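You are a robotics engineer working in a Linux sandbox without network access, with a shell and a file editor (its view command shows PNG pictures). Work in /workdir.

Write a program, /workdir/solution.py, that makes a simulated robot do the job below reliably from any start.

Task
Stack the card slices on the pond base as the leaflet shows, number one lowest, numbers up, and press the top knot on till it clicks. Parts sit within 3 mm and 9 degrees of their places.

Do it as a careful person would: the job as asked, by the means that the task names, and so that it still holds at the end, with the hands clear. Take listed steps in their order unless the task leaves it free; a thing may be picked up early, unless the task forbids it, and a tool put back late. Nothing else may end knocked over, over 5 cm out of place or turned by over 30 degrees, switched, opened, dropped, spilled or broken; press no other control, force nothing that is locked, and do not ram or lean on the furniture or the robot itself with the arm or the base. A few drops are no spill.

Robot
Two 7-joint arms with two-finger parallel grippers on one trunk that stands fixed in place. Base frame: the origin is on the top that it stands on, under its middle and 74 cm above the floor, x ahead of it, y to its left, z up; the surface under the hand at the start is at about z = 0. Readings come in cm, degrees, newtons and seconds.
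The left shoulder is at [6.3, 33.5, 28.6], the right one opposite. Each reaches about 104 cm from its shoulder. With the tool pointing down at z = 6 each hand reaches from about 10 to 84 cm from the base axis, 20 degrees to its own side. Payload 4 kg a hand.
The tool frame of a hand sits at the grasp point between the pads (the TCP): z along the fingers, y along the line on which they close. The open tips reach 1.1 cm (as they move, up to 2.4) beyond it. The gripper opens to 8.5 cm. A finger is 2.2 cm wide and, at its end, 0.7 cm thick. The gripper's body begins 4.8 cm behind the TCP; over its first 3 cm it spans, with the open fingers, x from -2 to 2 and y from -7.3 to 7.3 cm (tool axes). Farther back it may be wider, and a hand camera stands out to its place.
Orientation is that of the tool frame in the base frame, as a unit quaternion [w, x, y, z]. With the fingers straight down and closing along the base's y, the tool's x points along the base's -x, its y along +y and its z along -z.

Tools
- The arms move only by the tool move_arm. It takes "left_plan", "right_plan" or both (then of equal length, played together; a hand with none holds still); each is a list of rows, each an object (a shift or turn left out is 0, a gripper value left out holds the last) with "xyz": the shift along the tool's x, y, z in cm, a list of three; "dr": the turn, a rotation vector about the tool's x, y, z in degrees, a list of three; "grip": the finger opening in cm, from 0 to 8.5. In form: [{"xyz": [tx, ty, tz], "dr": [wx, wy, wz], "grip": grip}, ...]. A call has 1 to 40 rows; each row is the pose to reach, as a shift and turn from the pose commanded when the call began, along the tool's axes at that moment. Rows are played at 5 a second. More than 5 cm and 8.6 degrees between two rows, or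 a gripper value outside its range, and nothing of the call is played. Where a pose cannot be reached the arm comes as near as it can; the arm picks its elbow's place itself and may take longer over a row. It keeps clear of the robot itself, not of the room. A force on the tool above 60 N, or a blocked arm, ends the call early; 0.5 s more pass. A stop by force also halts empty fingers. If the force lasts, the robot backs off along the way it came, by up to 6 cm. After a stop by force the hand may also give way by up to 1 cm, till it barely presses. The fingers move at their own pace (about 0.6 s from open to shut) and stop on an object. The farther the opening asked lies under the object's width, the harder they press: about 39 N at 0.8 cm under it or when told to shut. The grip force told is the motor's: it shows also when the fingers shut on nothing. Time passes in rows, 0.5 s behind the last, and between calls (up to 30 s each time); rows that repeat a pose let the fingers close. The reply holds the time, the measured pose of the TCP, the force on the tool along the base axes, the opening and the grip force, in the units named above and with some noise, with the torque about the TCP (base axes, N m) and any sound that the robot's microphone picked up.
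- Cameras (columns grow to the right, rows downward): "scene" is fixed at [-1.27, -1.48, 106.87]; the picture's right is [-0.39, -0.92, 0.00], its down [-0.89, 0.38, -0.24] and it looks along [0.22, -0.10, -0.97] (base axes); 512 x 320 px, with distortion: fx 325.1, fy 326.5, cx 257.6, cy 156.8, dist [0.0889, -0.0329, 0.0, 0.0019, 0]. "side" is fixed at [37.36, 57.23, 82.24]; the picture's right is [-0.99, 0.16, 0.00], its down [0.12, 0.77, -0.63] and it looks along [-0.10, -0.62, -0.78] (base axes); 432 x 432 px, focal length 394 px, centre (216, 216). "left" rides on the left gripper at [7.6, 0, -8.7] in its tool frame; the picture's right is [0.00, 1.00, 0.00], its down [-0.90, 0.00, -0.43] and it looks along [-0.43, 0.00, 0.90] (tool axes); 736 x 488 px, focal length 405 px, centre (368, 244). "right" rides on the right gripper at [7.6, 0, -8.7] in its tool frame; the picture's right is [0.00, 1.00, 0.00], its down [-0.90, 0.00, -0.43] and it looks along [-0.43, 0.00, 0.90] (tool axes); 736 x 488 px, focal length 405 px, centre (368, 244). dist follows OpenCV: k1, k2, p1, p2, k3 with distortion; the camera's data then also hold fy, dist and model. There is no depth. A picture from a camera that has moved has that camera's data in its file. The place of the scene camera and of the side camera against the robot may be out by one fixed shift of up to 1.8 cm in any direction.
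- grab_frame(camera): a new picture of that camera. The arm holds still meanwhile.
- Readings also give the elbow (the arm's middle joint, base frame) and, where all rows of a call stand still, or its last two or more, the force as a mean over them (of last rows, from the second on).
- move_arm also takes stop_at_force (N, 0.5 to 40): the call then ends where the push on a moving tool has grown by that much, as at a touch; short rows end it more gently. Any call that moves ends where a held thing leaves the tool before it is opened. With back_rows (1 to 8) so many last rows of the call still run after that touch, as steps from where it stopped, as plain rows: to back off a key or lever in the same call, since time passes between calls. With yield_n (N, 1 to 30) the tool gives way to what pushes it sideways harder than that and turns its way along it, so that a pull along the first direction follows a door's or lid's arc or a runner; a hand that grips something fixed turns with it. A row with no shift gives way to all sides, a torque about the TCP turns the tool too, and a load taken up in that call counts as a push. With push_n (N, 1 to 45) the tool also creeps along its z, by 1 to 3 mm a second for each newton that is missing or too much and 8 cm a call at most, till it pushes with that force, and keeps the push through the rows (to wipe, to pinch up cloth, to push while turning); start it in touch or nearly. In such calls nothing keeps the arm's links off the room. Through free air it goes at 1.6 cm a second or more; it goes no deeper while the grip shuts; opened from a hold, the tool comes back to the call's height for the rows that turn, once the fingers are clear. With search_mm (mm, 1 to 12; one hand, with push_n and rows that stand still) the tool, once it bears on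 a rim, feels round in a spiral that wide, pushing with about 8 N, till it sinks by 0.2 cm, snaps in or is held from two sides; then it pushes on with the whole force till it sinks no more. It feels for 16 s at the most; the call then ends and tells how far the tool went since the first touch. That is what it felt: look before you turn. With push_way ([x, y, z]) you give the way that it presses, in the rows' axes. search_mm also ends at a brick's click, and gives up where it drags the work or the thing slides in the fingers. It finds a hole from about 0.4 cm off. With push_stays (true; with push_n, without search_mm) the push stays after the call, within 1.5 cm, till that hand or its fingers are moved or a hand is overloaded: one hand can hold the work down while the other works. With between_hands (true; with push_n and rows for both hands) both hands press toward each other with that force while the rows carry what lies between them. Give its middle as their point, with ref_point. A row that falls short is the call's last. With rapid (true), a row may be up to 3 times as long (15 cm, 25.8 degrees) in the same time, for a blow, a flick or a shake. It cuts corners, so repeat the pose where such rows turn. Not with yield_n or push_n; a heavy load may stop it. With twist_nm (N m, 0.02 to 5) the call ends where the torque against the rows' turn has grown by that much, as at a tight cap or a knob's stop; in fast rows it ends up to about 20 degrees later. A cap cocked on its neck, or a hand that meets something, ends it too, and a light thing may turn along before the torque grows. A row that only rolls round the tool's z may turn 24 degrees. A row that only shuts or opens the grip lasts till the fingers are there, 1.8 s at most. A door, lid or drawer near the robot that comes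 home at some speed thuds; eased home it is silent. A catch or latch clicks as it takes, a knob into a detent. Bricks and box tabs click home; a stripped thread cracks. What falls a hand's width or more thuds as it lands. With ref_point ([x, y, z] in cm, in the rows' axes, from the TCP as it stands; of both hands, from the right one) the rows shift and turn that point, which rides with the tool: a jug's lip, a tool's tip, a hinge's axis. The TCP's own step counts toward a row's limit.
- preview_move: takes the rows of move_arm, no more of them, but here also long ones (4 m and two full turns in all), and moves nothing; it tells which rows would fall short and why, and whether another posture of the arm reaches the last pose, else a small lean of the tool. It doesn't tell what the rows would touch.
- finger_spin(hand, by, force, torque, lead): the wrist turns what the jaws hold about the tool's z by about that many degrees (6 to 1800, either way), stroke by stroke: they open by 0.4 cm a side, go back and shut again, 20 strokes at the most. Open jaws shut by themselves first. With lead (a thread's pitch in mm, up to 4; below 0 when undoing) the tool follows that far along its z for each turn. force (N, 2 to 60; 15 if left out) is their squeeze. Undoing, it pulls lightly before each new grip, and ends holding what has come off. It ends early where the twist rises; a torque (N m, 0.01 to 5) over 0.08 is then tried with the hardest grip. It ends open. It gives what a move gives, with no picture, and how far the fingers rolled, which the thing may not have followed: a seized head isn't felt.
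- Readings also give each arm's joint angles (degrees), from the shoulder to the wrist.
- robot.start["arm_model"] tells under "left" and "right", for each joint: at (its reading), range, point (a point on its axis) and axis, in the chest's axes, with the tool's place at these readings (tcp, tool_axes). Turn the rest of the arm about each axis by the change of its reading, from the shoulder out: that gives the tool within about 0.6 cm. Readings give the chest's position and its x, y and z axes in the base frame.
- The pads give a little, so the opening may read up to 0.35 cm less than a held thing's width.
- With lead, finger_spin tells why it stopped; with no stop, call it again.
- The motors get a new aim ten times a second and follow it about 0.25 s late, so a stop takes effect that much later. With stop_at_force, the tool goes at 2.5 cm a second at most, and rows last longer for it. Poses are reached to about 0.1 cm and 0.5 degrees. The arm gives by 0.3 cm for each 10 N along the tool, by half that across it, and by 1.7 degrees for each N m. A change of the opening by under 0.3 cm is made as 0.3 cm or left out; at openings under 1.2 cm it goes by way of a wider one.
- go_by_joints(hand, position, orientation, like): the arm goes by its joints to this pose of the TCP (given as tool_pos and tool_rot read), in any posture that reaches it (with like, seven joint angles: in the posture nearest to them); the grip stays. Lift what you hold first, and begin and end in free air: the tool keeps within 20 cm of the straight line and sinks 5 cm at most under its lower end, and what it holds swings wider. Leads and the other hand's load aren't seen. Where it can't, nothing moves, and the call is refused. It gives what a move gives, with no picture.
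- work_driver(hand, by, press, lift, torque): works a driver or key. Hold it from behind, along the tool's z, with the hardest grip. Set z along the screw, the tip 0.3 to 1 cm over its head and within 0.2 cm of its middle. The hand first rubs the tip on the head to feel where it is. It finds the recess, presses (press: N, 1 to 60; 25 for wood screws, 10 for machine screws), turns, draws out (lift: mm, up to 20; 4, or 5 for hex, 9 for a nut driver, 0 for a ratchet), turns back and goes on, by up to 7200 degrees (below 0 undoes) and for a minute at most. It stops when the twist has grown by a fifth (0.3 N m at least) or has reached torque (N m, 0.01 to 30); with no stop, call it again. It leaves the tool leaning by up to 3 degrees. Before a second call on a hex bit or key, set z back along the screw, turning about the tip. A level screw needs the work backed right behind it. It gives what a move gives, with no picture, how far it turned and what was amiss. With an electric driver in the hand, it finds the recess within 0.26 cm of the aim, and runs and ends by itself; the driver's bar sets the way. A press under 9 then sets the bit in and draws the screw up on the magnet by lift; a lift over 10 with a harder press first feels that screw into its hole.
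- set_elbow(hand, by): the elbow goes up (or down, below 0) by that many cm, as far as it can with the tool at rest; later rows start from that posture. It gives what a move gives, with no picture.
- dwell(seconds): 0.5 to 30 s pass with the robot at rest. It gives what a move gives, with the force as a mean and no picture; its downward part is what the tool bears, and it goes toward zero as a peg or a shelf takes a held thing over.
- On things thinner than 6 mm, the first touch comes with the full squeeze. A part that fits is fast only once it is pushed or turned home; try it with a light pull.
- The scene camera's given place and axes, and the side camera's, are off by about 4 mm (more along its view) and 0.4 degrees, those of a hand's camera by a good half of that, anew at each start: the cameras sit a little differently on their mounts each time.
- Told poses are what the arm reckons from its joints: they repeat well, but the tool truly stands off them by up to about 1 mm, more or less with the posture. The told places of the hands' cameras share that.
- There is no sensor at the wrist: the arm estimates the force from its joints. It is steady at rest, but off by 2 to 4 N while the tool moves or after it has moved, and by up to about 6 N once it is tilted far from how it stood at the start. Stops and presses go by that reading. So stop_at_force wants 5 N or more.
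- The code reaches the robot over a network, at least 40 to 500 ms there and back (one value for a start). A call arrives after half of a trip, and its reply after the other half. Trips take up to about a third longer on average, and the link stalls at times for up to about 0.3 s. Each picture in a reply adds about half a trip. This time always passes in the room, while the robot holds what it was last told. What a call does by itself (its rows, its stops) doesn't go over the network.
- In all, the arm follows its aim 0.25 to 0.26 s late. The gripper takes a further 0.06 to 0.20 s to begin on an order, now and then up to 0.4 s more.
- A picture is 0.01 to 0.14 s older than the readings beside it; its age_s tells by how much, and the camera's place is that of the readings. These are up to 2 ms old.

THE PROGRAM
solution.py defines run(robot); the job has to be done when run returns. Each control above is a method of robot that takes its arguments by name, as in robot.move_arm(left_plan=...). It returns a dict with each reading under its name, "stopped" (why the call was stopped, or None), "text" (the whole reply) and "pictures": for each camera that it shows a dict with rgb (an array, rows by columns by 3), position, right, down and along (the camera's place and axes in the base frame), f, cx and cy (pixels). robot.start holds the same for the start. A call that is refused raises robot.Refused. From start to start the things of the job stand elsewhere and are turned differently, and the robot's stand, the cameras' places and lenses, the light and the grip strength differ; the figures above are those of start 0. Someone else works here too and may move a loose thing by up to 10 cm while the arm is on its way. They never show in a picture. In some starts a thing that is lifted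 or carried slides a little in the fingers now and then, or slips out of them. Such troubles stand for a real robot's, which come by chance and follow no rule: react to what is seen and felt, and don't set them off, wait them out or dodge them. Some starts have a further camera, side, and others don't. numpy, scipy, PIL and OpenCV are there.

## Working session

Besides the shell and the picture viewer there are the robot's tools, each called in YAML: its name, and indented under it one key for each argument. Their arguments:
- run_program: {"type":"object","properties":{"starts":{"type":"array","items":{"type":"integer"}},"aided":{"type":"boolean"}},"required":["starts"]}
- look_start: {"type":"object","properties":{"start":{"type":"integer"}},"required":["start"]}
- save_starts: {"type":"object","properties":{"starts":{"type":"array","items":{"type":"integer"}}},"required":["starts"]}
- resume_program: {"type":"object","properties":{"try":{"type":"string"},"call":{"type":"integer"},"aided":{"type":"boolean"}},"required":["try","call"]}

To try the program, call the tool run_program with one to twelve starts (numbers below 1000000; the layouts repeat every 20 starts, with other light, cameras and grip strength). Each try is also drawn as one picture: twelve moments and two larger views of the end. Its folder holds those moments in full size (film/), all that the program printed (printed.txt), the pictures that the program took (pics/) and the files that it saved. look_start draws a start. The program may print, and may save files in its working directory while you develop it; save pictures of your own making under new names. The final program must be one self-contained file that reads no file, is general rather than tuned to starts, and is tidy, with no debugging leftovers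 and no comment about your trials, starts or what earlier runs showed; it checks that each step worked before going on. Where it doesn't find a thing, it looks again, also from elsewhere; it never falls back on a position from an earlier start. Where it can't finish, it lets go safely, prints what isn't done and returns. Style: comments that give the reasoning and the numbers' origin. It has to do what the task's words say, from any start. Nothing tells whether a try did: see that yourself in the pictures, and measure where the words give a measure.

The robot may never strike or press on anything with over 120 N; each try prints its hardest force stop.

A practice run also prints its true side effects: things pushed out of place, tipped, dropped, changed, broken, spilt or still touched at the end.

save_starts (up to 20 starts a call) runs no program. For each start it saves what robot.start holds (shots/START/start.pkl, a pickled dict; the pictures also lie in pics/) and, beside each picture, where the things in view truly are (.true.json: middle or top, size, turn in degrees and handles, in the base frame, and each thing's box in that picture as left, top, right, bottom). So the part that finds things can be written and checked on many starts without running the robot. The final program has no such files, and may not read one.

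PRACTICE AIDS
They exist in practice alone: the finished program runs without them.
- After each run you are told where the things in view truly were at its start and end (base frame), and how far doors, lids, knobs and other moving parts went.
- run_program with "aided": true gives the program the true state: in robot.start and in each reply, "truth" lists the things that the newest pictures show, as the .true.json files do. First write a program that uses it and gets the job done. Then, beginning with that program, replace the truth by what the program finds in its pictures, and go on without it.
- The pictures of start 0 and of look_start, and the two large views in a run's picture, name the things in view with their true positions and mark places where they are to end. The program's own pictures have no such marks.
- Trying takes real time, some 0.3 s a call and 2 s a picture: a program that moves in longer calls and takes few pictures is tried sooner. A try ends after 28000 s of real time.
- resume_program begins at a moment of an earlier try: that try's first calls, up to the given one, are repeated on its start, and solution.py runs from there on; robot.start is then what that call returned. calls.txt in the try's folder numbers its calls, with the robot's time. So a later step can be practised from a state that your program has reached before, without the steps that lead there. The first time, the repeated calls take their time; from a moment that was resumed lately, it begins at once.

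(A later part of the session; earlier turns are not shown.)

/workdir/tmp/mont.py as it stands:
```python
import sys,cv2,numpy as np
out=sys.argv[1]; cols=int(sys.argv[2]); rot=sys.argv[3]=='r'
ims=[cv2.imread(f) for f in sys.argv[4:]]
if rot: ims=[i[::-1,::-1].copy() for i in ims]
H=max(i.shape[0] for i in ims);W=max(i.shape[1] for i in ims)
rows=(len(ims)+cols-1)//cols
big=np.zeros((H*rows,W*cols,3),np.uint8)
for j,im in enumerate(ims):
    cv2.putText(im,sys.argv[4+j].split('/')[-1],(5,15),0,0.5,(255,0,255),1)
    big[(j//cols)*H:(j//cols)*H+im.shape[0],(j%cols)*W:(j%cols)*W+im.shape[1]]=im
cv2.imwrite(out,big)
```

View /workdir/tmp/m.png

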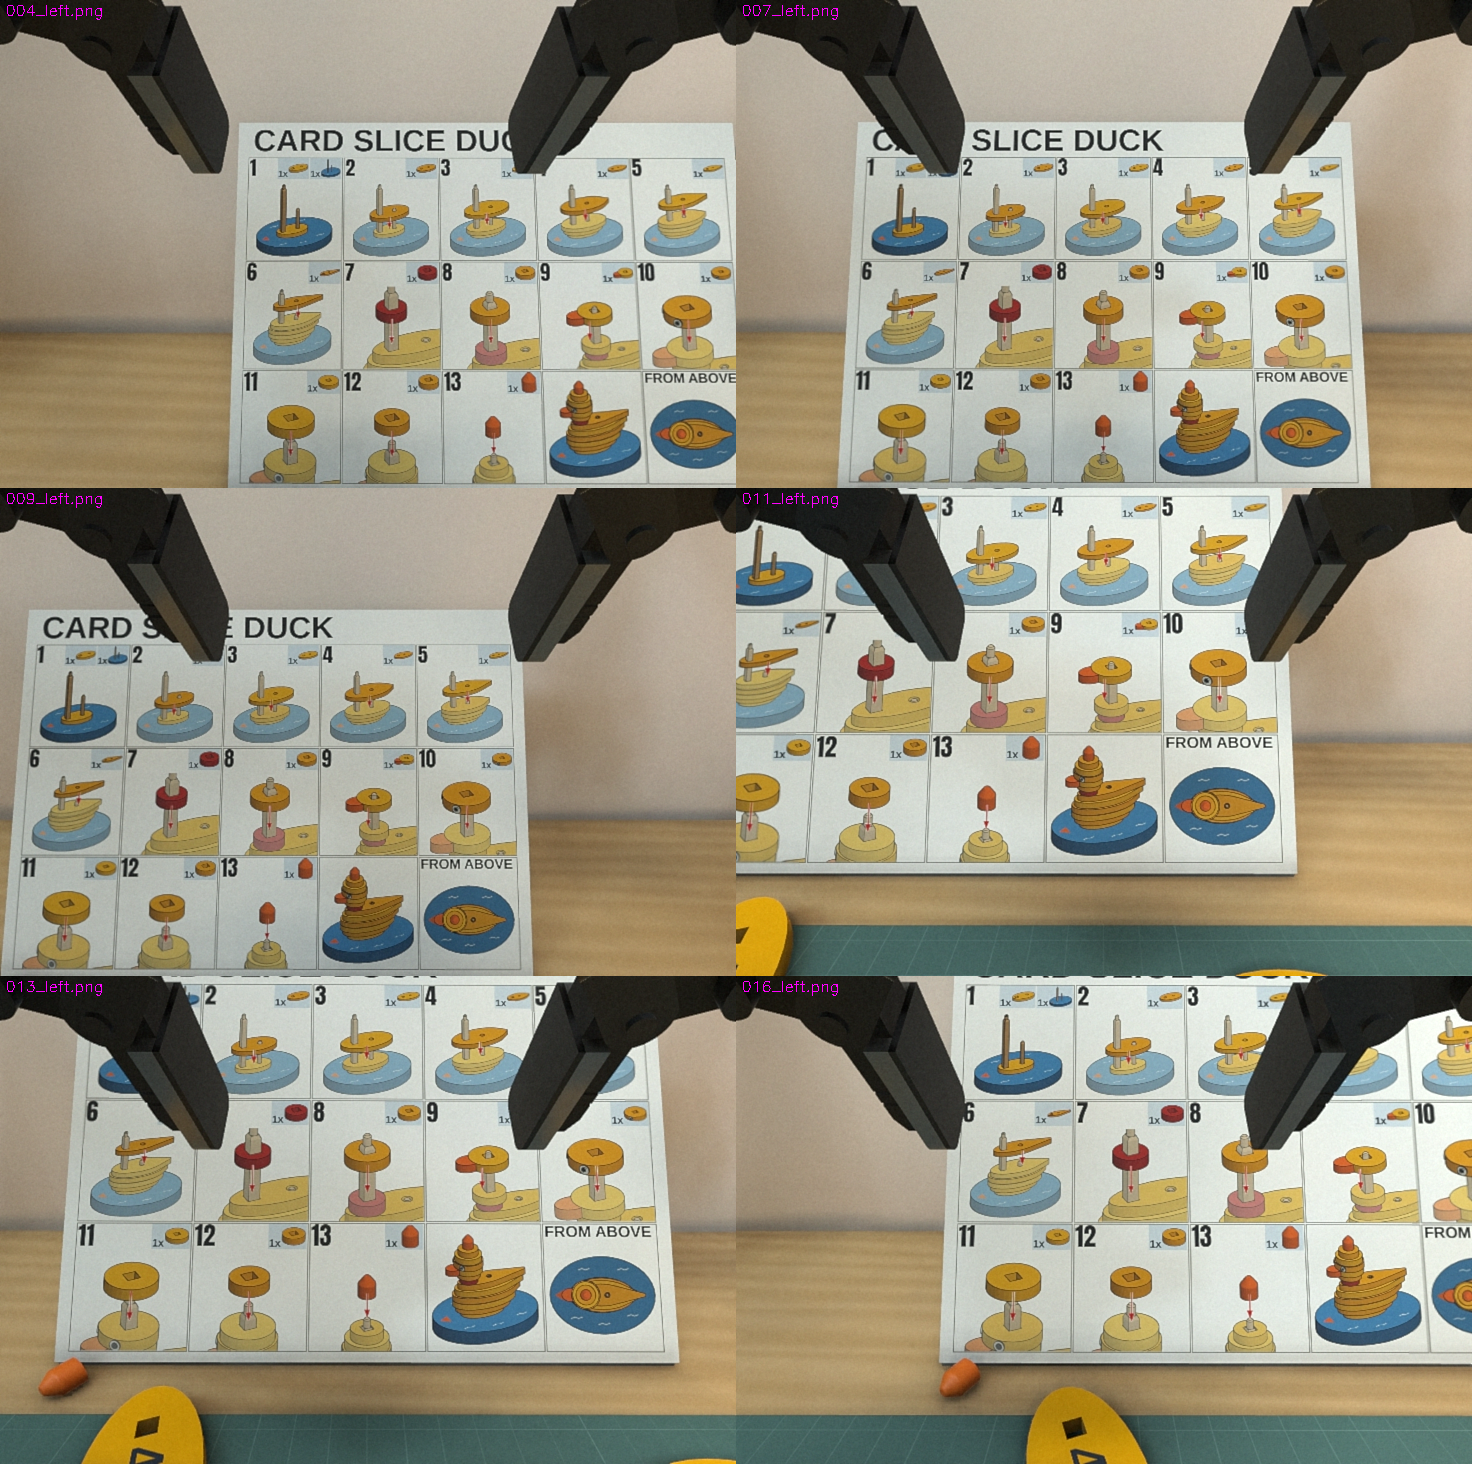

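View /workdir/tmp/m2.png

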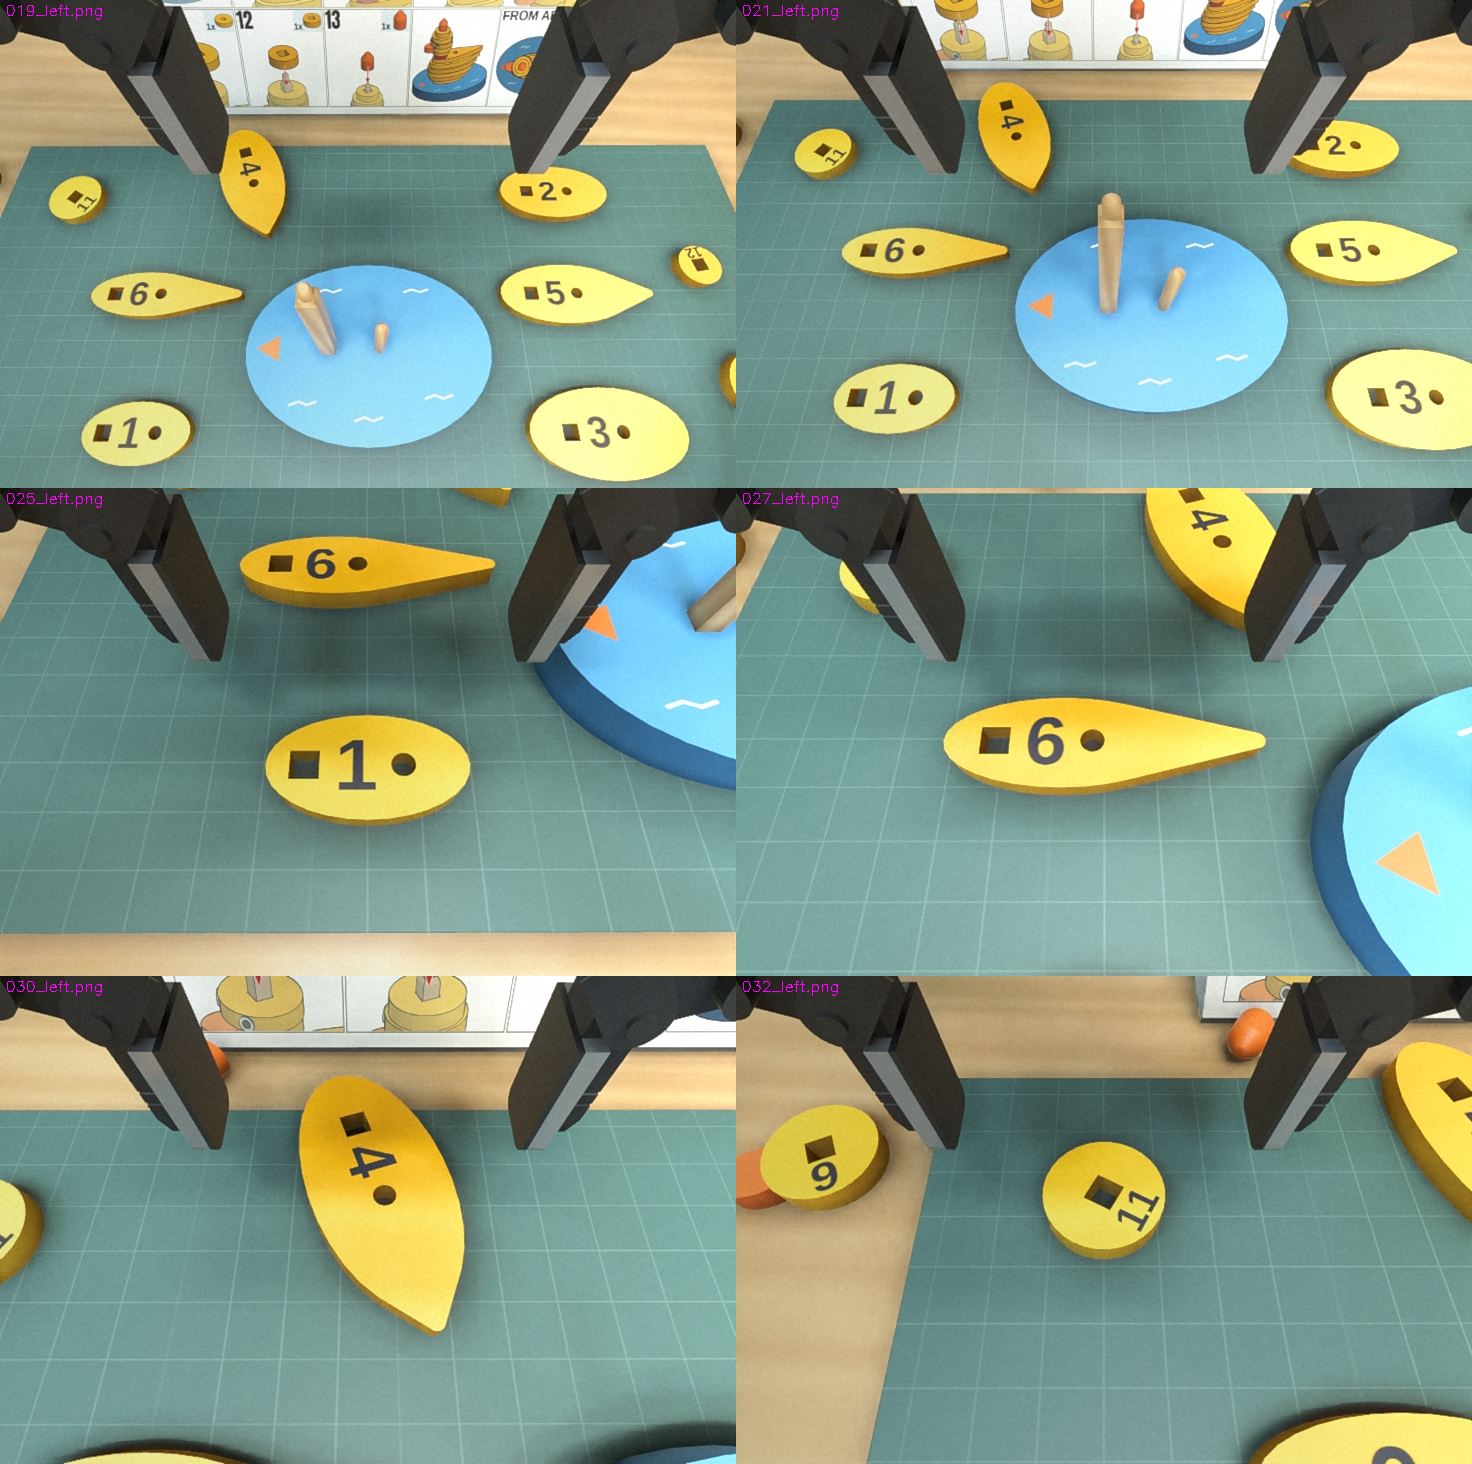

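View /workdir/tmp/m3.png

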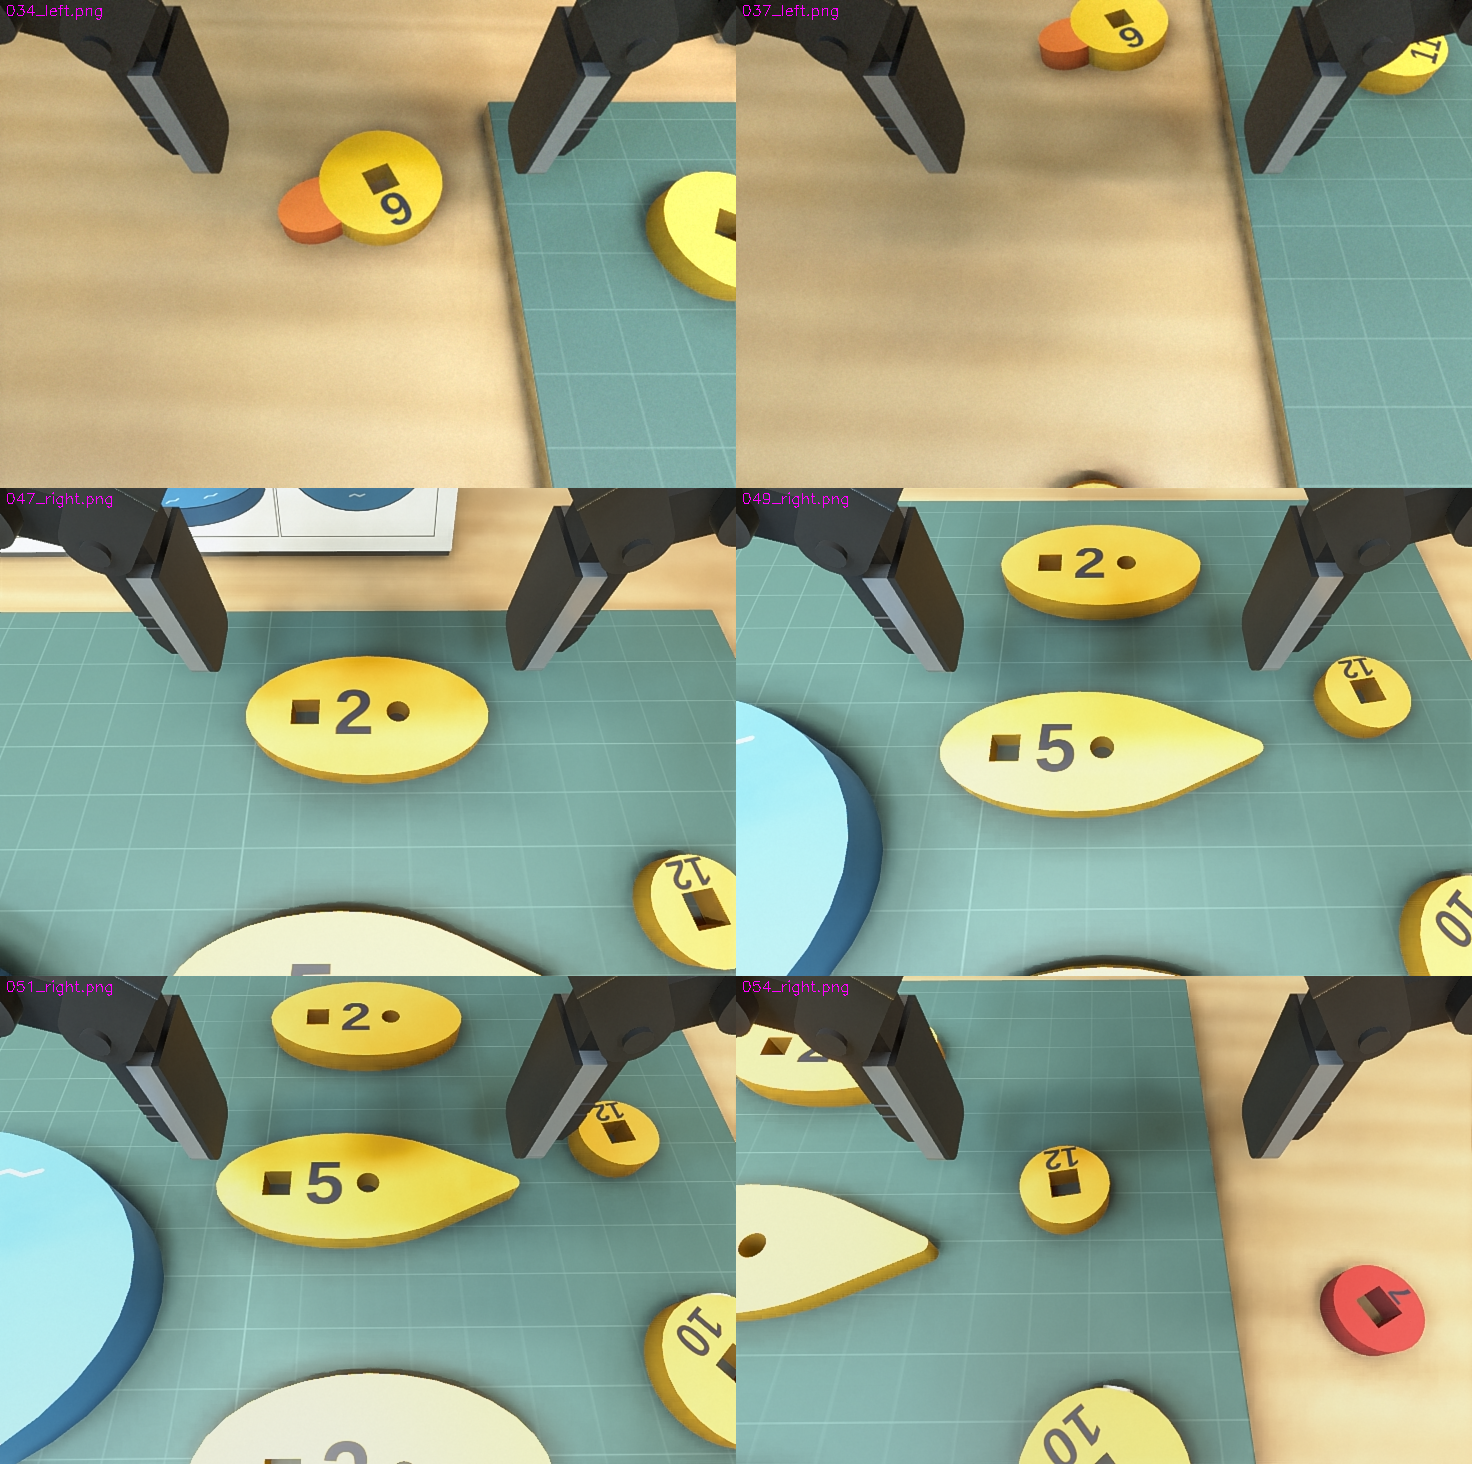

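```bash
cd /workdir; cat > tmp/a.py <<'E'
import pickle, json, numpy as np
from scipy.spatial.transform import Rotation as Rot
np.set_printoptions(precision=3,suppress=True,linewidth=200)
for i in range(20):
    s=pickle.load(open(f'shots/{i}/start.pkl','rb'))
    o=[]
    for h in('left','right'):
        c=s['pictures'][h]; q=s[h+'_tool_rot'];R=Rot.from_quat([q[1],q[2],q[3],q[0]]).as_matrix()
        o.append((np.round(s[h+'_joint angles']).astype(int).tolist(),c['f'],c['cx'],c['cy'],c.get('dist'),np.round(R.T@(c['position']-s[h+'_tool_pos']),2).tolist(),np.round(R.T@c['along'],3).tolist()))
    print(i,*o[0]);print('   ',*o[1], '| scene',s['pictures']['scene']['position'],s['pictures']['scene']['f'])
E
python3 tmp/a.py; python3 -c "import torch" ; python3 -c "import mujoco"; python3 -c "import matplotlib; print('mpl')"; fc-list | head
```

```text
0 [28, 27, -16, 62, 7, 92, 138] 405.3 368.0 244.0 None [7.6, 0.04, -8.71] [-0.431, -0.0, 0.902]
    [119, -40, 78, 97, 39, 92, 137] 405.3 368.0 244.0 None [7.48, -0.08, -8.81] [-0.43, 0.0, 0.903] | scene [ -1.27  -1.48 106.87] 325.1
1 [-13, 24, -35, 90, 14, 71, 155] 405.3 368.0 244.0 None [7.57, 0.04, -8.72] [-0.43, -0.0, 0.903]
    [-37, 40, -81, 92, 40, 83, 133] 405.3 368.0 244.0 None [7.57, -0.13, -8.8] [-0.43, -0.0, 0.903] | scene [  6.    -2.21 104.74] 357.9
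2 [-2, 17, -35, 91, 10, 76, 146] 405.3 368.0 244.0 None [7.49, -0.0, -8.72] [-0.43, -0.002, 0.903]
    [-21, 30, -57, 82, 25, 82, 144] 405.3 368.0 244.0 None [7.66, 0.03, -8.82] [-0.43, -0.0, 0.903] | scene [-13.91  13.76 103.26] 365.0
3 [-3, 12, -30, 89, 6, 80, 153] 405.3 368.0 244.0 None [7.56, -0.07, -8.71] [-0.43, 0.001, 0.903]
    [-30, 33, -69, 87, 31, 81, 140] 405.3 368.0 244.0 None [7.54, 0.1, -8.82] [-0.431, 0.001, 0.902] | scene [  3.91   8.17 104.9 ] 382.2
4 [16, 22, -22, 79, 8, 81, 142] 405.3 368.0 244.0 None [7.61, 0.05, -8.69] [-0.431, 0.001, 0.902]
    [121, -32, 74, 101, 30, 88, 130] 405.3 368.0 244.0 None [7.57, -0.15, -8.84] [-0.431, 0.0, 0.902] | scene [  6.67 -14.57 107.47] 427.6
5 [-12, 21, -29, 93, 11, 69, 160] 405.3 368.0 244.0 None [7.57, 0.06, -8.72] [-0.431, -0.002, 0.902]
    [-1, 20, -40, 81, 13, 84, 141] 405.3 368.0 244.0 None [7.64, -0.13, -8.85] [-0.431, -0.001, 0.902] | scene [ -2.08 -15.2  102.17] 275.8
6 [-7, 15, -37, 93, 10, 75, 148] 405.3 368.0 244.0 None [7.6, 0.06, -8.71] [-0.431, 0.001, 0.902]
    [-25, 33, -62, 87, 29, 78, 140] 405.3 368.0 244.0 None [7.56, -0.15, -8.84] [-0.429, 0.001, 0.903] | scene [  0.57 -20.22 102.89] 308.2
7 [42, 29, 74, 86, -28, 85, -148] 405.3 368.0 244.0 None [7.56, -0.04, -8.72] [-0.43, 0.001, 0.903]
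    [41, 19, -5, 82, 2, 79, 134] 405.3 368.0 244.0 None [7.61, 0.19, -8.84] [-0.431, 0.001, 0.902] | scene [ 42.09  21.77 144.24] 416.0
8 [13, 24, -28, 83, 12, 75, 138] 405.3 368.0 244.0 None [7.53, 0.07, -8.74] [-0.43, 0.001, 0.903]
    [29, 31, 61, 84, -28, 80, -148] 405.3 368.0 244.0 None [7.63, -0.13, -8.84] [-0.431, -0.0, 0.902] | scene [  4.64   7.65 106.44] 319.5
9 [22, 18, 48, 90, -13, 78, -153] 405.3 368.0 244.0 None [7.59, 0.01, -8.72] [-0.43, 0.001, 0.903]
    [14, 22, -24, 79, 9, 81, 142] 405.3 368.0 244.0 None [7.53, -0.11, -8.82] [-0.43, 0.0, 0.903] | scene [ -1.57   2.68 104.37] 368.8
10 [27, 13, -15, 87, 3, 81, 138] 405.3 368.0 244.0 None [7.61, 0.07, -8.69] [-0.432, 0.002, 0.902]
    [-45, 39, -87, 93, 40, 86, 135] 405.3 368.0 244.0 None [7.49, -0.14, -8.88] [-0.43, 0.002, 0.903] | scene [ -9.6  -10.5  105.71] 427.6
11 [-54, 29, -79, 99, 30, 77, 148] 405.3 368.0 244.0 None [7.54, 0.06, -8.73] [-0.429, -0.0, 0.903]
    [44, 17, 0, 76, 0, 87, 137] 405.3 368.0 244.0 None [7.63, -0.12, -8.84] [-0.43, 0.001, 0.903] | scene [ -4.18   9.34 109.95] 427.6
12 [33, 32, 64, 86, -29, 80, -148] 405.3 368.0 244.0 None [7.52, -0.06, -8.68] [-0.431, 0.0, 0.902]
    [28, 13, -15, 83, 3, 84, 137] 405.3 368.0 244.0 None [7.71, 0.12, -8.85] [-0.43, -0.0, 0.903] | scene [ 18.38  39.28 143.75] 427.6
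13 [27, 17, 37, 94, -11, 72, -168] 405.3 368.0 244.0 None [7.59, 0.08, -8.69] [-0.43, 0.001, 0.903]
    [38, 14, -4, 80, 1, 86, 138] 405.3 368.0 244.0 None [7.56, -0.11, -8.81] [-0.43, 0.001, 0.903] | scene [ -7.53   2.11 103.88] 371.1
14 [-6, 22, -44, 93, 16, 71, 139] 405.3 368.0 244.0 None [7.52, -0.03, -8.71] [-0.431, -0.0, 0.902]
    [-26, 31, -61, 88, 28, 78, 142] 405.3 368.0 244.0 None [7.67, 0.07, -8.81] [-0.43, -0.0, 0.903] | scene [ 12.32 -14.99 101.64] 317.6
15 [-8, 21, -26, 91, 9, 70, 160] 405.3 368.0 244.0 None [7.54, 0.05, -8.76] [-0.43, 0.001, 0.903]
    [-2, 20, -40, 85, 13, 79, 142] 405.3 368.0 244.0 None [7.67, -0.14, -8.83] [-0.431, 0.002, 0.902] | scene [ -6.92  -3.6  142.  ] 427.6
16 [-20, 23, -47, 82, 17, 82, 153] 405.3 368.0 244.0 None [7.59, 0.0, -8.77] [-0.43, -0.0, 0.903]
    [6, 22, -35, 83, 13, 79, 139] 405.3 368.0 244.0 None [7.48, 0.02, -8.81] [-0.431, -0.001, 0.902] | scene [  8.99   3.74 104.46] 350.9
17 [-13, 24, -35, 91, 14, 70, 155] 405.3 368.0 244.0 None [7.55, -0.09, -8.71] [-0.431, 0.0, 0.903]
    [-7, 19, -44, 86, 13, 80, 142] 405.3 368.0 244.0 None [7.54, 0.13, -8.86] [-0.43, 0.0, 0.903] | scene [  5.38 -14.17 100.64] 286.7
18 [38, 28, 0, 60, 0, 93, 142] 405.3 368.0 244.0 None [7.62, 0.03, -8.71] [-0.43, -0.0, 0.903]
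    [114, -32, 68, 102, 29, 91, 131] 405.3 368.0 244.0 None [7.44, -0.08, -8.86] [-0.43, 0.001, 0.903] | scene [ -3.92  -2.45 106.38] 402.4
19 [1, 24, -41, 87, 16, 75, 136] 405.3 368.0 244.0 None [7.63, 0.03, -8.72] [-0.429, -0.001, 0.903]
    [118, -29, 72, 98, 28, 92, 133] 405.3 368.0 244.0 None [7.46, -0.1, -8.86] [-0.43, -0.002, 0.903] | scene [ -2.51  -0.62 107.11] 342.4Traceback (most recent call last):
  File "<string>", line 1, in <module>
    import torch
ModuleNotFoundError: No module named 'torch'
Traceback (most recent call last):
  File "<string>", line 1, in <module>
    import matplotlib; print('mpl')
    ^^^^^^^^^^^^^^^^^
ModuleNotFoundError: No module named 'matplotlib'
bash: fc-list: command not found
```

```bash
cd /workdir; cat > tmp/a.py <<'E'
import pickle, json, numpy as np
from scipy.spatial.transform import Rotation as Rot
np.set_printoptions(precision=3,suppress=True,linewidth=200)
def fk(m,q):
    R=np.eye(3);t=np.zeros(3);P=[];A=[]
    for i in range(7):
        a=np.array(m['axis'][i]);p=np.array(m['point'][i])
        P.append(R@p+t);A.append(R@a)
        r=Rot.from_rotvec(a/np.linalg.norm(a)*np.radians(q[i]-m['at'][i])).as_matrix()
        t=t+R@(p-r@p);R=R@r
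    return np.array(P),np.array(A),R@m['tcp']+t,R@np.array(m['tool_axes']).T
for i in (0,7):
    s=pickle.load(open(f'shots/{i}/start.pkl','rb'))
    for h in('left','right'):
        P,A,t,R=fk(s['arm_model'][h],np.zeros(7)); print(h);print(np.c_[P,A]);print(t,R)
E
python3 tmp/a.py
```

```text
left
[[  6.     33.    -12.83    0.      0.     -1.   ]
 [  5.998  33.532  -0.      0.      1.      0.   ]
 [  5.995  34.178  21.04   -0.     -0.      1.   ]
 [  5.996  33.539  42.082   0.      1.     -0.   ]
 [  5.993  32.904  62.925  -0.      0.      1.   ]
 [  5.998  32.885  73.515  -0.      1.     -0.   ]
 [  5.996  32.863  90.255   0.      0.      1.   ]]
[  6.003  32.861 104.465] [[-1.  0.  0.]
 [-0. -1.  0.]
 [ 0.  0.  1.]]
right
[[  6.    -33.    -12.83    0.      0.      1.   ]
 [  5.998 -33.537   0.      0.      1.      0.   ]
 [  6.001 -34.179  21.035  -0.     -0.     -1.   ]
 [  5.997 -33.54   42.074   0.      1.      0.   ]
 [  5.998 -32.905  62.913  -0.      0.     -1.   ]
 [  6.    -32.891  73.513   0.      1.      0.   ]
 [  6.001 -32.874  90.253  -0.      0.     -1.   ]]
[  5.997 -32.871 104.463] [[-1.  0.  0.]
 [-0. -1. -0.]
 [ 0. -0.  1.]]
left
[[  6.     33.    -12.83    0.      0.     -1.   ]
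 [  6.002  33.538  -0.     -0.      1.      0.   ]
 [  6.     34.174  21.044  -0.      0.      1.   ]
 [  5.999  33.537  42.076   0.      1.      0.   ]
 [  5.999  32.898  62.922  -0.     -0.      1.   ]
 [  5.99   32.886  73.514   0.      1.      0.   ]
 [  5.987  32.858  90.264  -0.     -0.      1.   ]]
[  5.982  32.848 104.464] [[-1. -0. -0.]
 [ 0. -1. -0.]
 [-0. -0.  1.]]
right
[[  6.    -33.    -12.83    0.      0.      1.   ]
 [  5.998 -33.539  -0.      0.      1.      0.   ]
 [  5.996 -34.175  21.039   0.      0.     -1.   ]
 [  5.995 -33.536  42.08    0.      1.      0.   ]
 [  5.995 -32.902  62.93    0.      0.     -1.   ]
 [  5.991 -32.889  73.52    0.      1.      0.   ]
 [  5.996 -32.863  90.27   -0.      0.     -1.   ]]
[  6.005 -32.859 104.47 ] [[-1. -0.  0.]
 [ 0. -1. -0.]
 [ 0. -0.  1.]]
```

```bash
cd /workdir
mkdir -p dev; cat > dev/lib.py <<'E'
import numpy as np, pickle, time
from scipy.spatial.transform import Rotation as Rot
def quat2R(q): return Rot.from_quat([q[1],q[2],q[3],q[0]]).as_matrix()
def R2quat(R):
    x,y,z,w=Rot.from_matrix(R).as_quat(); return [float(w),float(x),float(y),float(z)]
def rv(v): return Rot.from_rotvec(v).as_matrix()
def Rz(d): return rv([0,0,np.radians(d)])
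def Ry(d): return rv([0,np.radians(d),0])
def Rx(d): return rv([np.radians(d),0,0])
def down(yaw=0,pitch=0,roll=0): return Rz(yaw)@Ry(pitch)@Rx(roll)@np.diag([-1.,1,-1])
class Kin:
    def __init__(s,m,chest):
        s.m=m;s.ax=np.array(m['axis']);s.ax/=np.linalg.norm(s.ax,axis=1)[:,None]
        s.pt=np.array(m['point'])+chest; s.at=np.array(m['at']);s.tcp=np.array(m['tcp'])+chest;s.TR=np.array(m['tool_axes']).T
        s.rng=np.array(m['range'])
        P,A,_,_=s.fk(np.zeros(7)); s.sg=np.sign(A[[0,2,4,6],2]); s.sh=np.array([P[0,0],P[0,1],P[1,2]])
    def fk(s,q):
        rs=Rot.from_rotvec(s.ax*np.radians(q-s.at)[:,None]).as_matrix()
        R=np.eye(3);t=np.zeros(3);P=[];A=[]
        for i in range(7):
            P.append(R@s.pt[i]+t);A.append(R@s.ax[i])
            t=t+R@(s.pt[i]-rs[i]@s.pt[i]);R=R@rs[i]
        return np.array(P),np.array(A),R@s.tcp+t,R@s.TR
    def ik(s,p,R,sw=0,flip=False):
        a,b=42.08,31.43
        W=p-30.95*R[:,2]; d=W-s.sh; D=np.linalg.norm(d)
        c4=(D*D-a*a-b*b)/(2*a*b)
        if abs(c4)>1: return None
        q4=np.arccos(c4); u=d/D
        up=np.array([0,0,1.])-u[2]*u; up/=np.linalg.norm(up); side=np.cross(up,u)
        n=np.cos(np.radians(sw))*up+np.sin(np.radians(sw))*side
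        l=(a*a-b*b+D*D)/(2*D); E=l*u+np.sqrt(max(a*a-l*l,0))*n
        z=E/a; y=np.cross(n,u); M=np.c_[np.cross(y,z),y,z]
        e=Rot.from_matrix(M).as_euler('ZYZ',degrees=True)
        w=Rot.from_matrix((M@Ry(np.degrees(q4))).T@R@np.diag([-1.,-1,1])).as_euler('ZYZ',degrees=True)
        if flip: w=np.array([w[0]+180,-w[1],w[2]+180])
        q=np.array([e[0]*s.sg[0],e[1],e[2]*s.sg[1],np.degrees(q4),w[0]*s.sg[2],w[1],w[2]*s.sg[3]])
        q=(q+180)%360-180
        if (q<s.rng[:,0]+2).any() or (q>s.rng[:,1]-2).any(): return None
        return q
class Rec:
    def __init__(s,robot): s.r=robot;s.log=[];s.start=robot.start;s.Refused=robot.Refused
    def __getattr__(s,n):
        f=getattr(s.r,n)
        def g(**k):
            rep=f(**k); s.log.append((n,k,rep)); return rep
        return g
    def save(s): pickle.dump((s.start,s.log),open('log.pkl','wb'))
class Arm:
    def __init__(s,robot,h):
        s.r=robot;s.h=h;s.p=np.array(robot.start[h+'_tool_pos']);s.R=quat2R(robot.start[h+'_tool_rot'])
        s.k=Kin(robot.start['arm_model'][h],np.array(robot.start['chest position']))
    def show(s,tag,p,rep):
        h=s.h;print(tag,h,np.round(p,2),rep[h+'_tool_pos'],rep['stopped'],rep[h+'_joint angles'],rep[h+'_contact_force'],rep[h+'_opening'],rep[h+'_finger_force'],rep['time_s'])
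    def go(s,p,R=None,grip=None,step=4,**kw):
        p=np.array(p,float); R=s.R if R is None else R
        d=s.R.T@(p-s.p); w=Rot.from_matrix(s.R.T@R).as_rotvec(degrees=True)
        n=int(max(1,np.ceil(np.linalg.norm(d)/step),np.ceil(np.linalg.norm(w)/8)))
        rows=[{'xyz':list(map(float,d*k/n)),'dr':list(map(float,w*k/n))} for k in range(1,n+1)]
        if grip is not None: rows[0]['grip']=grip
        rep=s.r.move_arm(**{s.h+'_plan':rows},**kw); s.show('go',p,rep)
        s.p=p;s.R=R
        m=np.array(rep[s.h+'_tool_pos'])
        if rep['stopped'] or np.linalg.norm(m-p)>0.4: s.p=m;s.R=quat2R(rep[s.h+'_tool_rot']);print(rep['text'].split('\n')[0][:300])
        return rep
    def jump(s,p,R,sw=0):
        p=np.array(p,float); q=s.k.ik(p,R,sw)
        if q is None: print('no ik',s.h,p); return None
        try: rep=s.r.go_by_joints(hand=s.h,position=p.tolist(),orientation=R2quat(R),like=q.tolist())
        except s.r.Refused as e: print('refused',s.h,p,q.round(),e); return None
        print('   want',q.round()); s.show('jump',p,rep); s.p=p;s.R=R
        return rep
    def look(s): return s.r.grab_frame(camera=s.h)
    def aim(s,t,dist,yaw,pitch=0):
        R=down(yaw,pitch); ax=np.array([-0.43,0,0.903])
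        return np.array(t)-R@(np.array([7.6,0,-8.7])+dist*ax),R
E
cat > solution.py <<'E'
import sys; sys.path.insert(0,'/workdir/dev')
from lib import *
def run(robot):
    robot=Rec(robot)
    try: main(robot)
    finally: robot.save()
def main(robot):
    T={}
    num={(7.4,4.0):1,(9.4,5.2):2,(10.8,5.8):3,(11.8,5.6):4,(12.0,4.8):5,(11.9,3.6):6,(3.0,3.0):7,(3.8,3.8):8,(6.2,4.5):9,(4.8,4.8):10,(4.4,4.4):11,(3.3,3.3):12,(1.8,1.8):13,(42.0,19.3):'L',(66.0,31.0):'B',(17.6,12.8):'P'}
    for th in robot.start['truth']: T[num[tuple(th['size'][:2])]]=th
    L=Arm(robot,'left');Rr=Arm(robot,'right')
    rep=Rr.jump((36,-45,32),down(-90)); print(rep['text'])
    L.jump((36,45,32),down(90))
    robot.grab_frame(camera='scene'); L.look(); Rr.look()
    P=np.array(T['P']['centre'])
    # posts
    for yaw,pitch,dist,z in [(90,0,20,14),(0,0,18,15),(90,-35,20,11),(45,-50,20,10),(180,-40,18,12)]:
        L.jump((P[0],P[1]+3,32),down(yaw))
        p,R=L.aim((P[0],P[1]+3,z),dist,yaw,pitch); L.go(p,R); L.look()
        L.go(p+[0,0,10])
    for k in [1,6,4,8,11,9,13,2,3,5,7,12,10]:
        c=np.array(T[k]['centre'])
        got=0
        for A in ((L,Rr) if c[1]>P[1] else (Rr,L)):
            O=Rr if A is L else L
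            for yaw in (90,-90,180,0,45,135,-45,-135):
              for pitch in (0,20,-20):
                if got>=2 : break
                p,R=A.aim(c,17,yaw,pitch)
                if k==13: p,R=A.aim(c,17,[0,70,-70][got],0)
                if np.linalg.norm(p[:2]-P[:2])<13: continue
                if A.k.ik(p,R) is None or A.k.ik(p+[0,0,14],R) is None: continue
                if O.p[2]<30: O.go(O.p+[0,0,3]); O.jump((36,45 if O is L else -45,32),down(90 if O is L else -90))
                if A.jump(p+[0,0,14],R) is None: continue
                A.go(p); A.look(); A.go(p+[0,0,14]); got+=1
                break
    L.jump((36,45,32),down(90)); Rr.jump((36,-45,32),down(-90))
    # look at the gripper
    Rr.jump((38,-10,33),down(0))
    p,R=L.aim((38,-10,39),32,-90,-64.5); L.jump(p,R); L.look()
    Rr.go(Rr.p,grip=4.0); L.look()
    Rr.jump((38,-10,33),down(-90));L.look()
    Rr.go(Rr.p,grip=0.0); L.look()
    for g in (0,1.8,3,4.5,6,7,8.5):
        Rr.go(Rr.p,grip=g); L.look(); Rr.look()
E
```

```text
(no output)
```

run_program:
  starts: [0]
  aided: true

```text
start 0: the program ran to its end; ended at 456 s after 171 calls; force stops 0; side effects: none; picture: runs/003_start0/film.png
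truly, at the start (base frame, cm): body slice middle [17.4, 10.0, 1.4], turned -90.0 degrees; body slice middle [36.9, -22.5, 1.4], turned -90.0 degrees; body slice middle [17.4, -22.5, 1.4], turned -90.0 degrees; body slice middle [38.3, 4.5, 1.4], turned -161.0 degrees; body slice middle [27.4, -22.5, 1.4], turned -90.0 degrees; body slice middle [27.4, 10.0, 1.4], turned -90.0 degrees; neck slice middle [25.4, -43.9, 0.5], turned 28.0 degrees; head slice middle [18.1, 32.5, 0.5], turned 57.0 degrees; beak slice middle [38.5, 32.3, 0.5], turned -65.0 degrees; eye slice middle [20.4, -34.5, 1.4], turned 130.0 degrees; head slice middle [36.4, 20.0, 1.4], turned -29.0 degrees; head slice middle [29.8, -33.1, 1.4], turned 100.0 degrees; top knot middle [45.3, 13.2, 0.9], turned 59.0 degrees; duck model leaflet middle [56.9, -6.0, 13.3], turned -90.0 degrees; duck model board middle [27.4, -6.0, 0.5], turned -90.0 degrees; pond base middle [22.9, -6.0, 8.6], turned -90.0 degrees
truly, at the end (base frame, cm): body slice middle [17.4, 10.0, 1.4], turned -90.0 degrees; body slice middle [36.9, -22.5, 1.4], turned -90.0 degrees; body slice middle [17.4, -22.5, 1.4], turned -90.0 degrees; body slice middle [38.3, 4.5, 1.4], turned -161.0 degrees; body slice middle [27.4, -22.5, 1.4], turned -90.0 degrees; body slice middle [27.4, 10.0, 1.4], turned -90.0 degrees; neck slice middle [25.4, -43.9, 0.5], turned 28.0 degrees; head slice middle [18.1, 32.5, 0.5], turned 57.0 degrees; beak slice middle [38.5, 32.3, 0.5], turned -65.0 degrees; eye slice middle [20.4, -34.5, 1.4], turned 130.0 degrees; head slice middle [36.4, 20.0, 1.4], turned -29.0 degrees; head slice middle [29.8, -33.1, 1.4], turned 100.0 degrees; top knot middle [45.3, 13.2, 0.9], turned 59.0 degrees; duck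 model leaflet middle [56.9, -6.0, 13.3], turned -90.0 degrees; duck model board middle [27.4, -6.0, 0.5], turned -90.0 degrees; pond base middle [22.9, -6.0, 8.6], turned -90.0 degrees
.2, 0.4, 3.1] 8.51 0.1 395.3
   want [  18.    1.    0.  129.   10.   69. -158.]
jump right [ 22.2  -32.7   21.55] [22.16, -32.73, 21.56] None [11.9, 1.1, -6.0, 128.5, 9.7, 68.7, -157.9] [0.4, -0.4, 2.0] 8.51 0.0 404.2
go right [ 22.2  -32.7    7.55] [22.09, -32.71, 7.53] None [19.7, 24.0, 2.2, 141.6, 14.9, 33.4, -166.4] [-0.7, -1.3, 2.5] 8.51 0.1 405.6
go right [ 22.2  -32.7   21.55] [22.24, -32.69, 21.6] None [18.8, 0.7, 1.0, 128.6, 9.6, 68.6, -157.7] [-0.4, 0.1, 0.7] 8.51 0.0 407.4
   want [-22.   3.  -0. 102.   0.  76. 112.]
jump left [36. 45. 32.] [35.98, 45.02, 32.03] None [-17.7, 2.3, 4.6, 101.8, -0.3, 75.8, 112.5] [0.7, 0.4, 1.0] 8.51 0.1 408.4
   want [-22.   3.  -0. 102.   0.  76. 112.]
jump right [ 36. -45.  32.] [35.96, -44.97, 31.95] None [-21.1, 2.5, 1.0, 101.7, -0.1, 75.9, 112.1] [0.5, -0.1, 2.0] 8.51 0.1 422.8
   want [ 36.  12.   0.  89.   0.  79. 144.]
jump right [ 38. -10.  33.] [37.98, -9.96, 32.98] None [35.5, 11.7, -0.3, 89.0, 0.2, 79.4, 144.3] [1.5, 0.2, 1.4] 8.51 0.1 426.2
   want [-10.   7.   0. 112. -63.  86. -60.]
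jump left [38.   10.88 42.13] [38.01, 10.91, 42.13] None [-7.1, 6.6, 3.8, 111.7, -62.8, 87.1, -59.8] [0.8, -0.4, 0.9] 8.51 0.1 435.7
go right [ 38. -10.  33.] [38.02, -9.99, 32.99] None [35.3, 11.7, -0.3, 89.0, 0.1, 79.4, 144.4] [1.6, 0.1, 1.3] 4.03 0.1 437.2
   want [36. 12.  0. 89.  0. 79. 54.]
jump right [ 38. -10.  33.] [38.03, -9.99, 32.97] None [36.6, 11.8, 1.6, 89.0, -0.5, 79.4, 54.9] [-0.1, 0.4, 2.0] 4.03 0.1 442.9
go right [ 38. -10.  33.] [38.03, -9.99, 32.97] None [36.6, 11.8, 1.6, 89.0, -0.5, 79.4, 55.0] [-0.1, 0.4, 2.0] 0.0 26.4 444.4
go right [ 38. -10.  33.] [38.03, -9.99, 32.97] None [36.6, 11.8, 1.6, 89.0, -0.5, 79.4, 55.0] [-0.1, 0.4, 2.0] 0.0 25.8 445.6
go right [ 38. -10.  33.] [38.03, -9.99, 32.97] None [36.6, 11.8, 1.6, 89.0, -0.5, 79.4, 55.0] [-0.1, 0.4, 2.1] 1.79 0.2 447.4
go right [ 38. -10.  33.] [38.03, -9.99, 32.97] None [36.6, 11.8, 1.6, 89.0, -0.5, 79.4, 55.0] [-0.1, 0.4, 2.0] 3.01 0.1 449.0
go right [ 38. -10.  33.] [38.03, -9.99, 32.97] None [36.6, 11.8, 1.6, 89.0, -0.5, 79.4, 55.0] [-0.1, 0.3, 2.1] 4.48 0.0 450.6
go right [ 38. -10.  33.] [38.03, -9.99, 32.97] None [36.6, 11.8, 1.6, 89.0, -0.5, 79.4, 55.0] [-0.2, 0.3, 2.0] 6.02 0.1 452.4
go right [ 38. -10.  33.] [38.03, -9.99, 32.97] None [36.6, 11.8, 1.6, 89.0, -0.5, 79.4, 55.0] [-0.1, 0.4, 2.0] 7.01 0.0 453.9
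go right [ 38. -10.  33.] [38.03, -9.99, 32.97] None [36.6, 11.8, 1.6, 89.0, -0.5, 79.4, 55.0] [-0.2, 0.4, 2.0] 8.48 0.1 455.5
```

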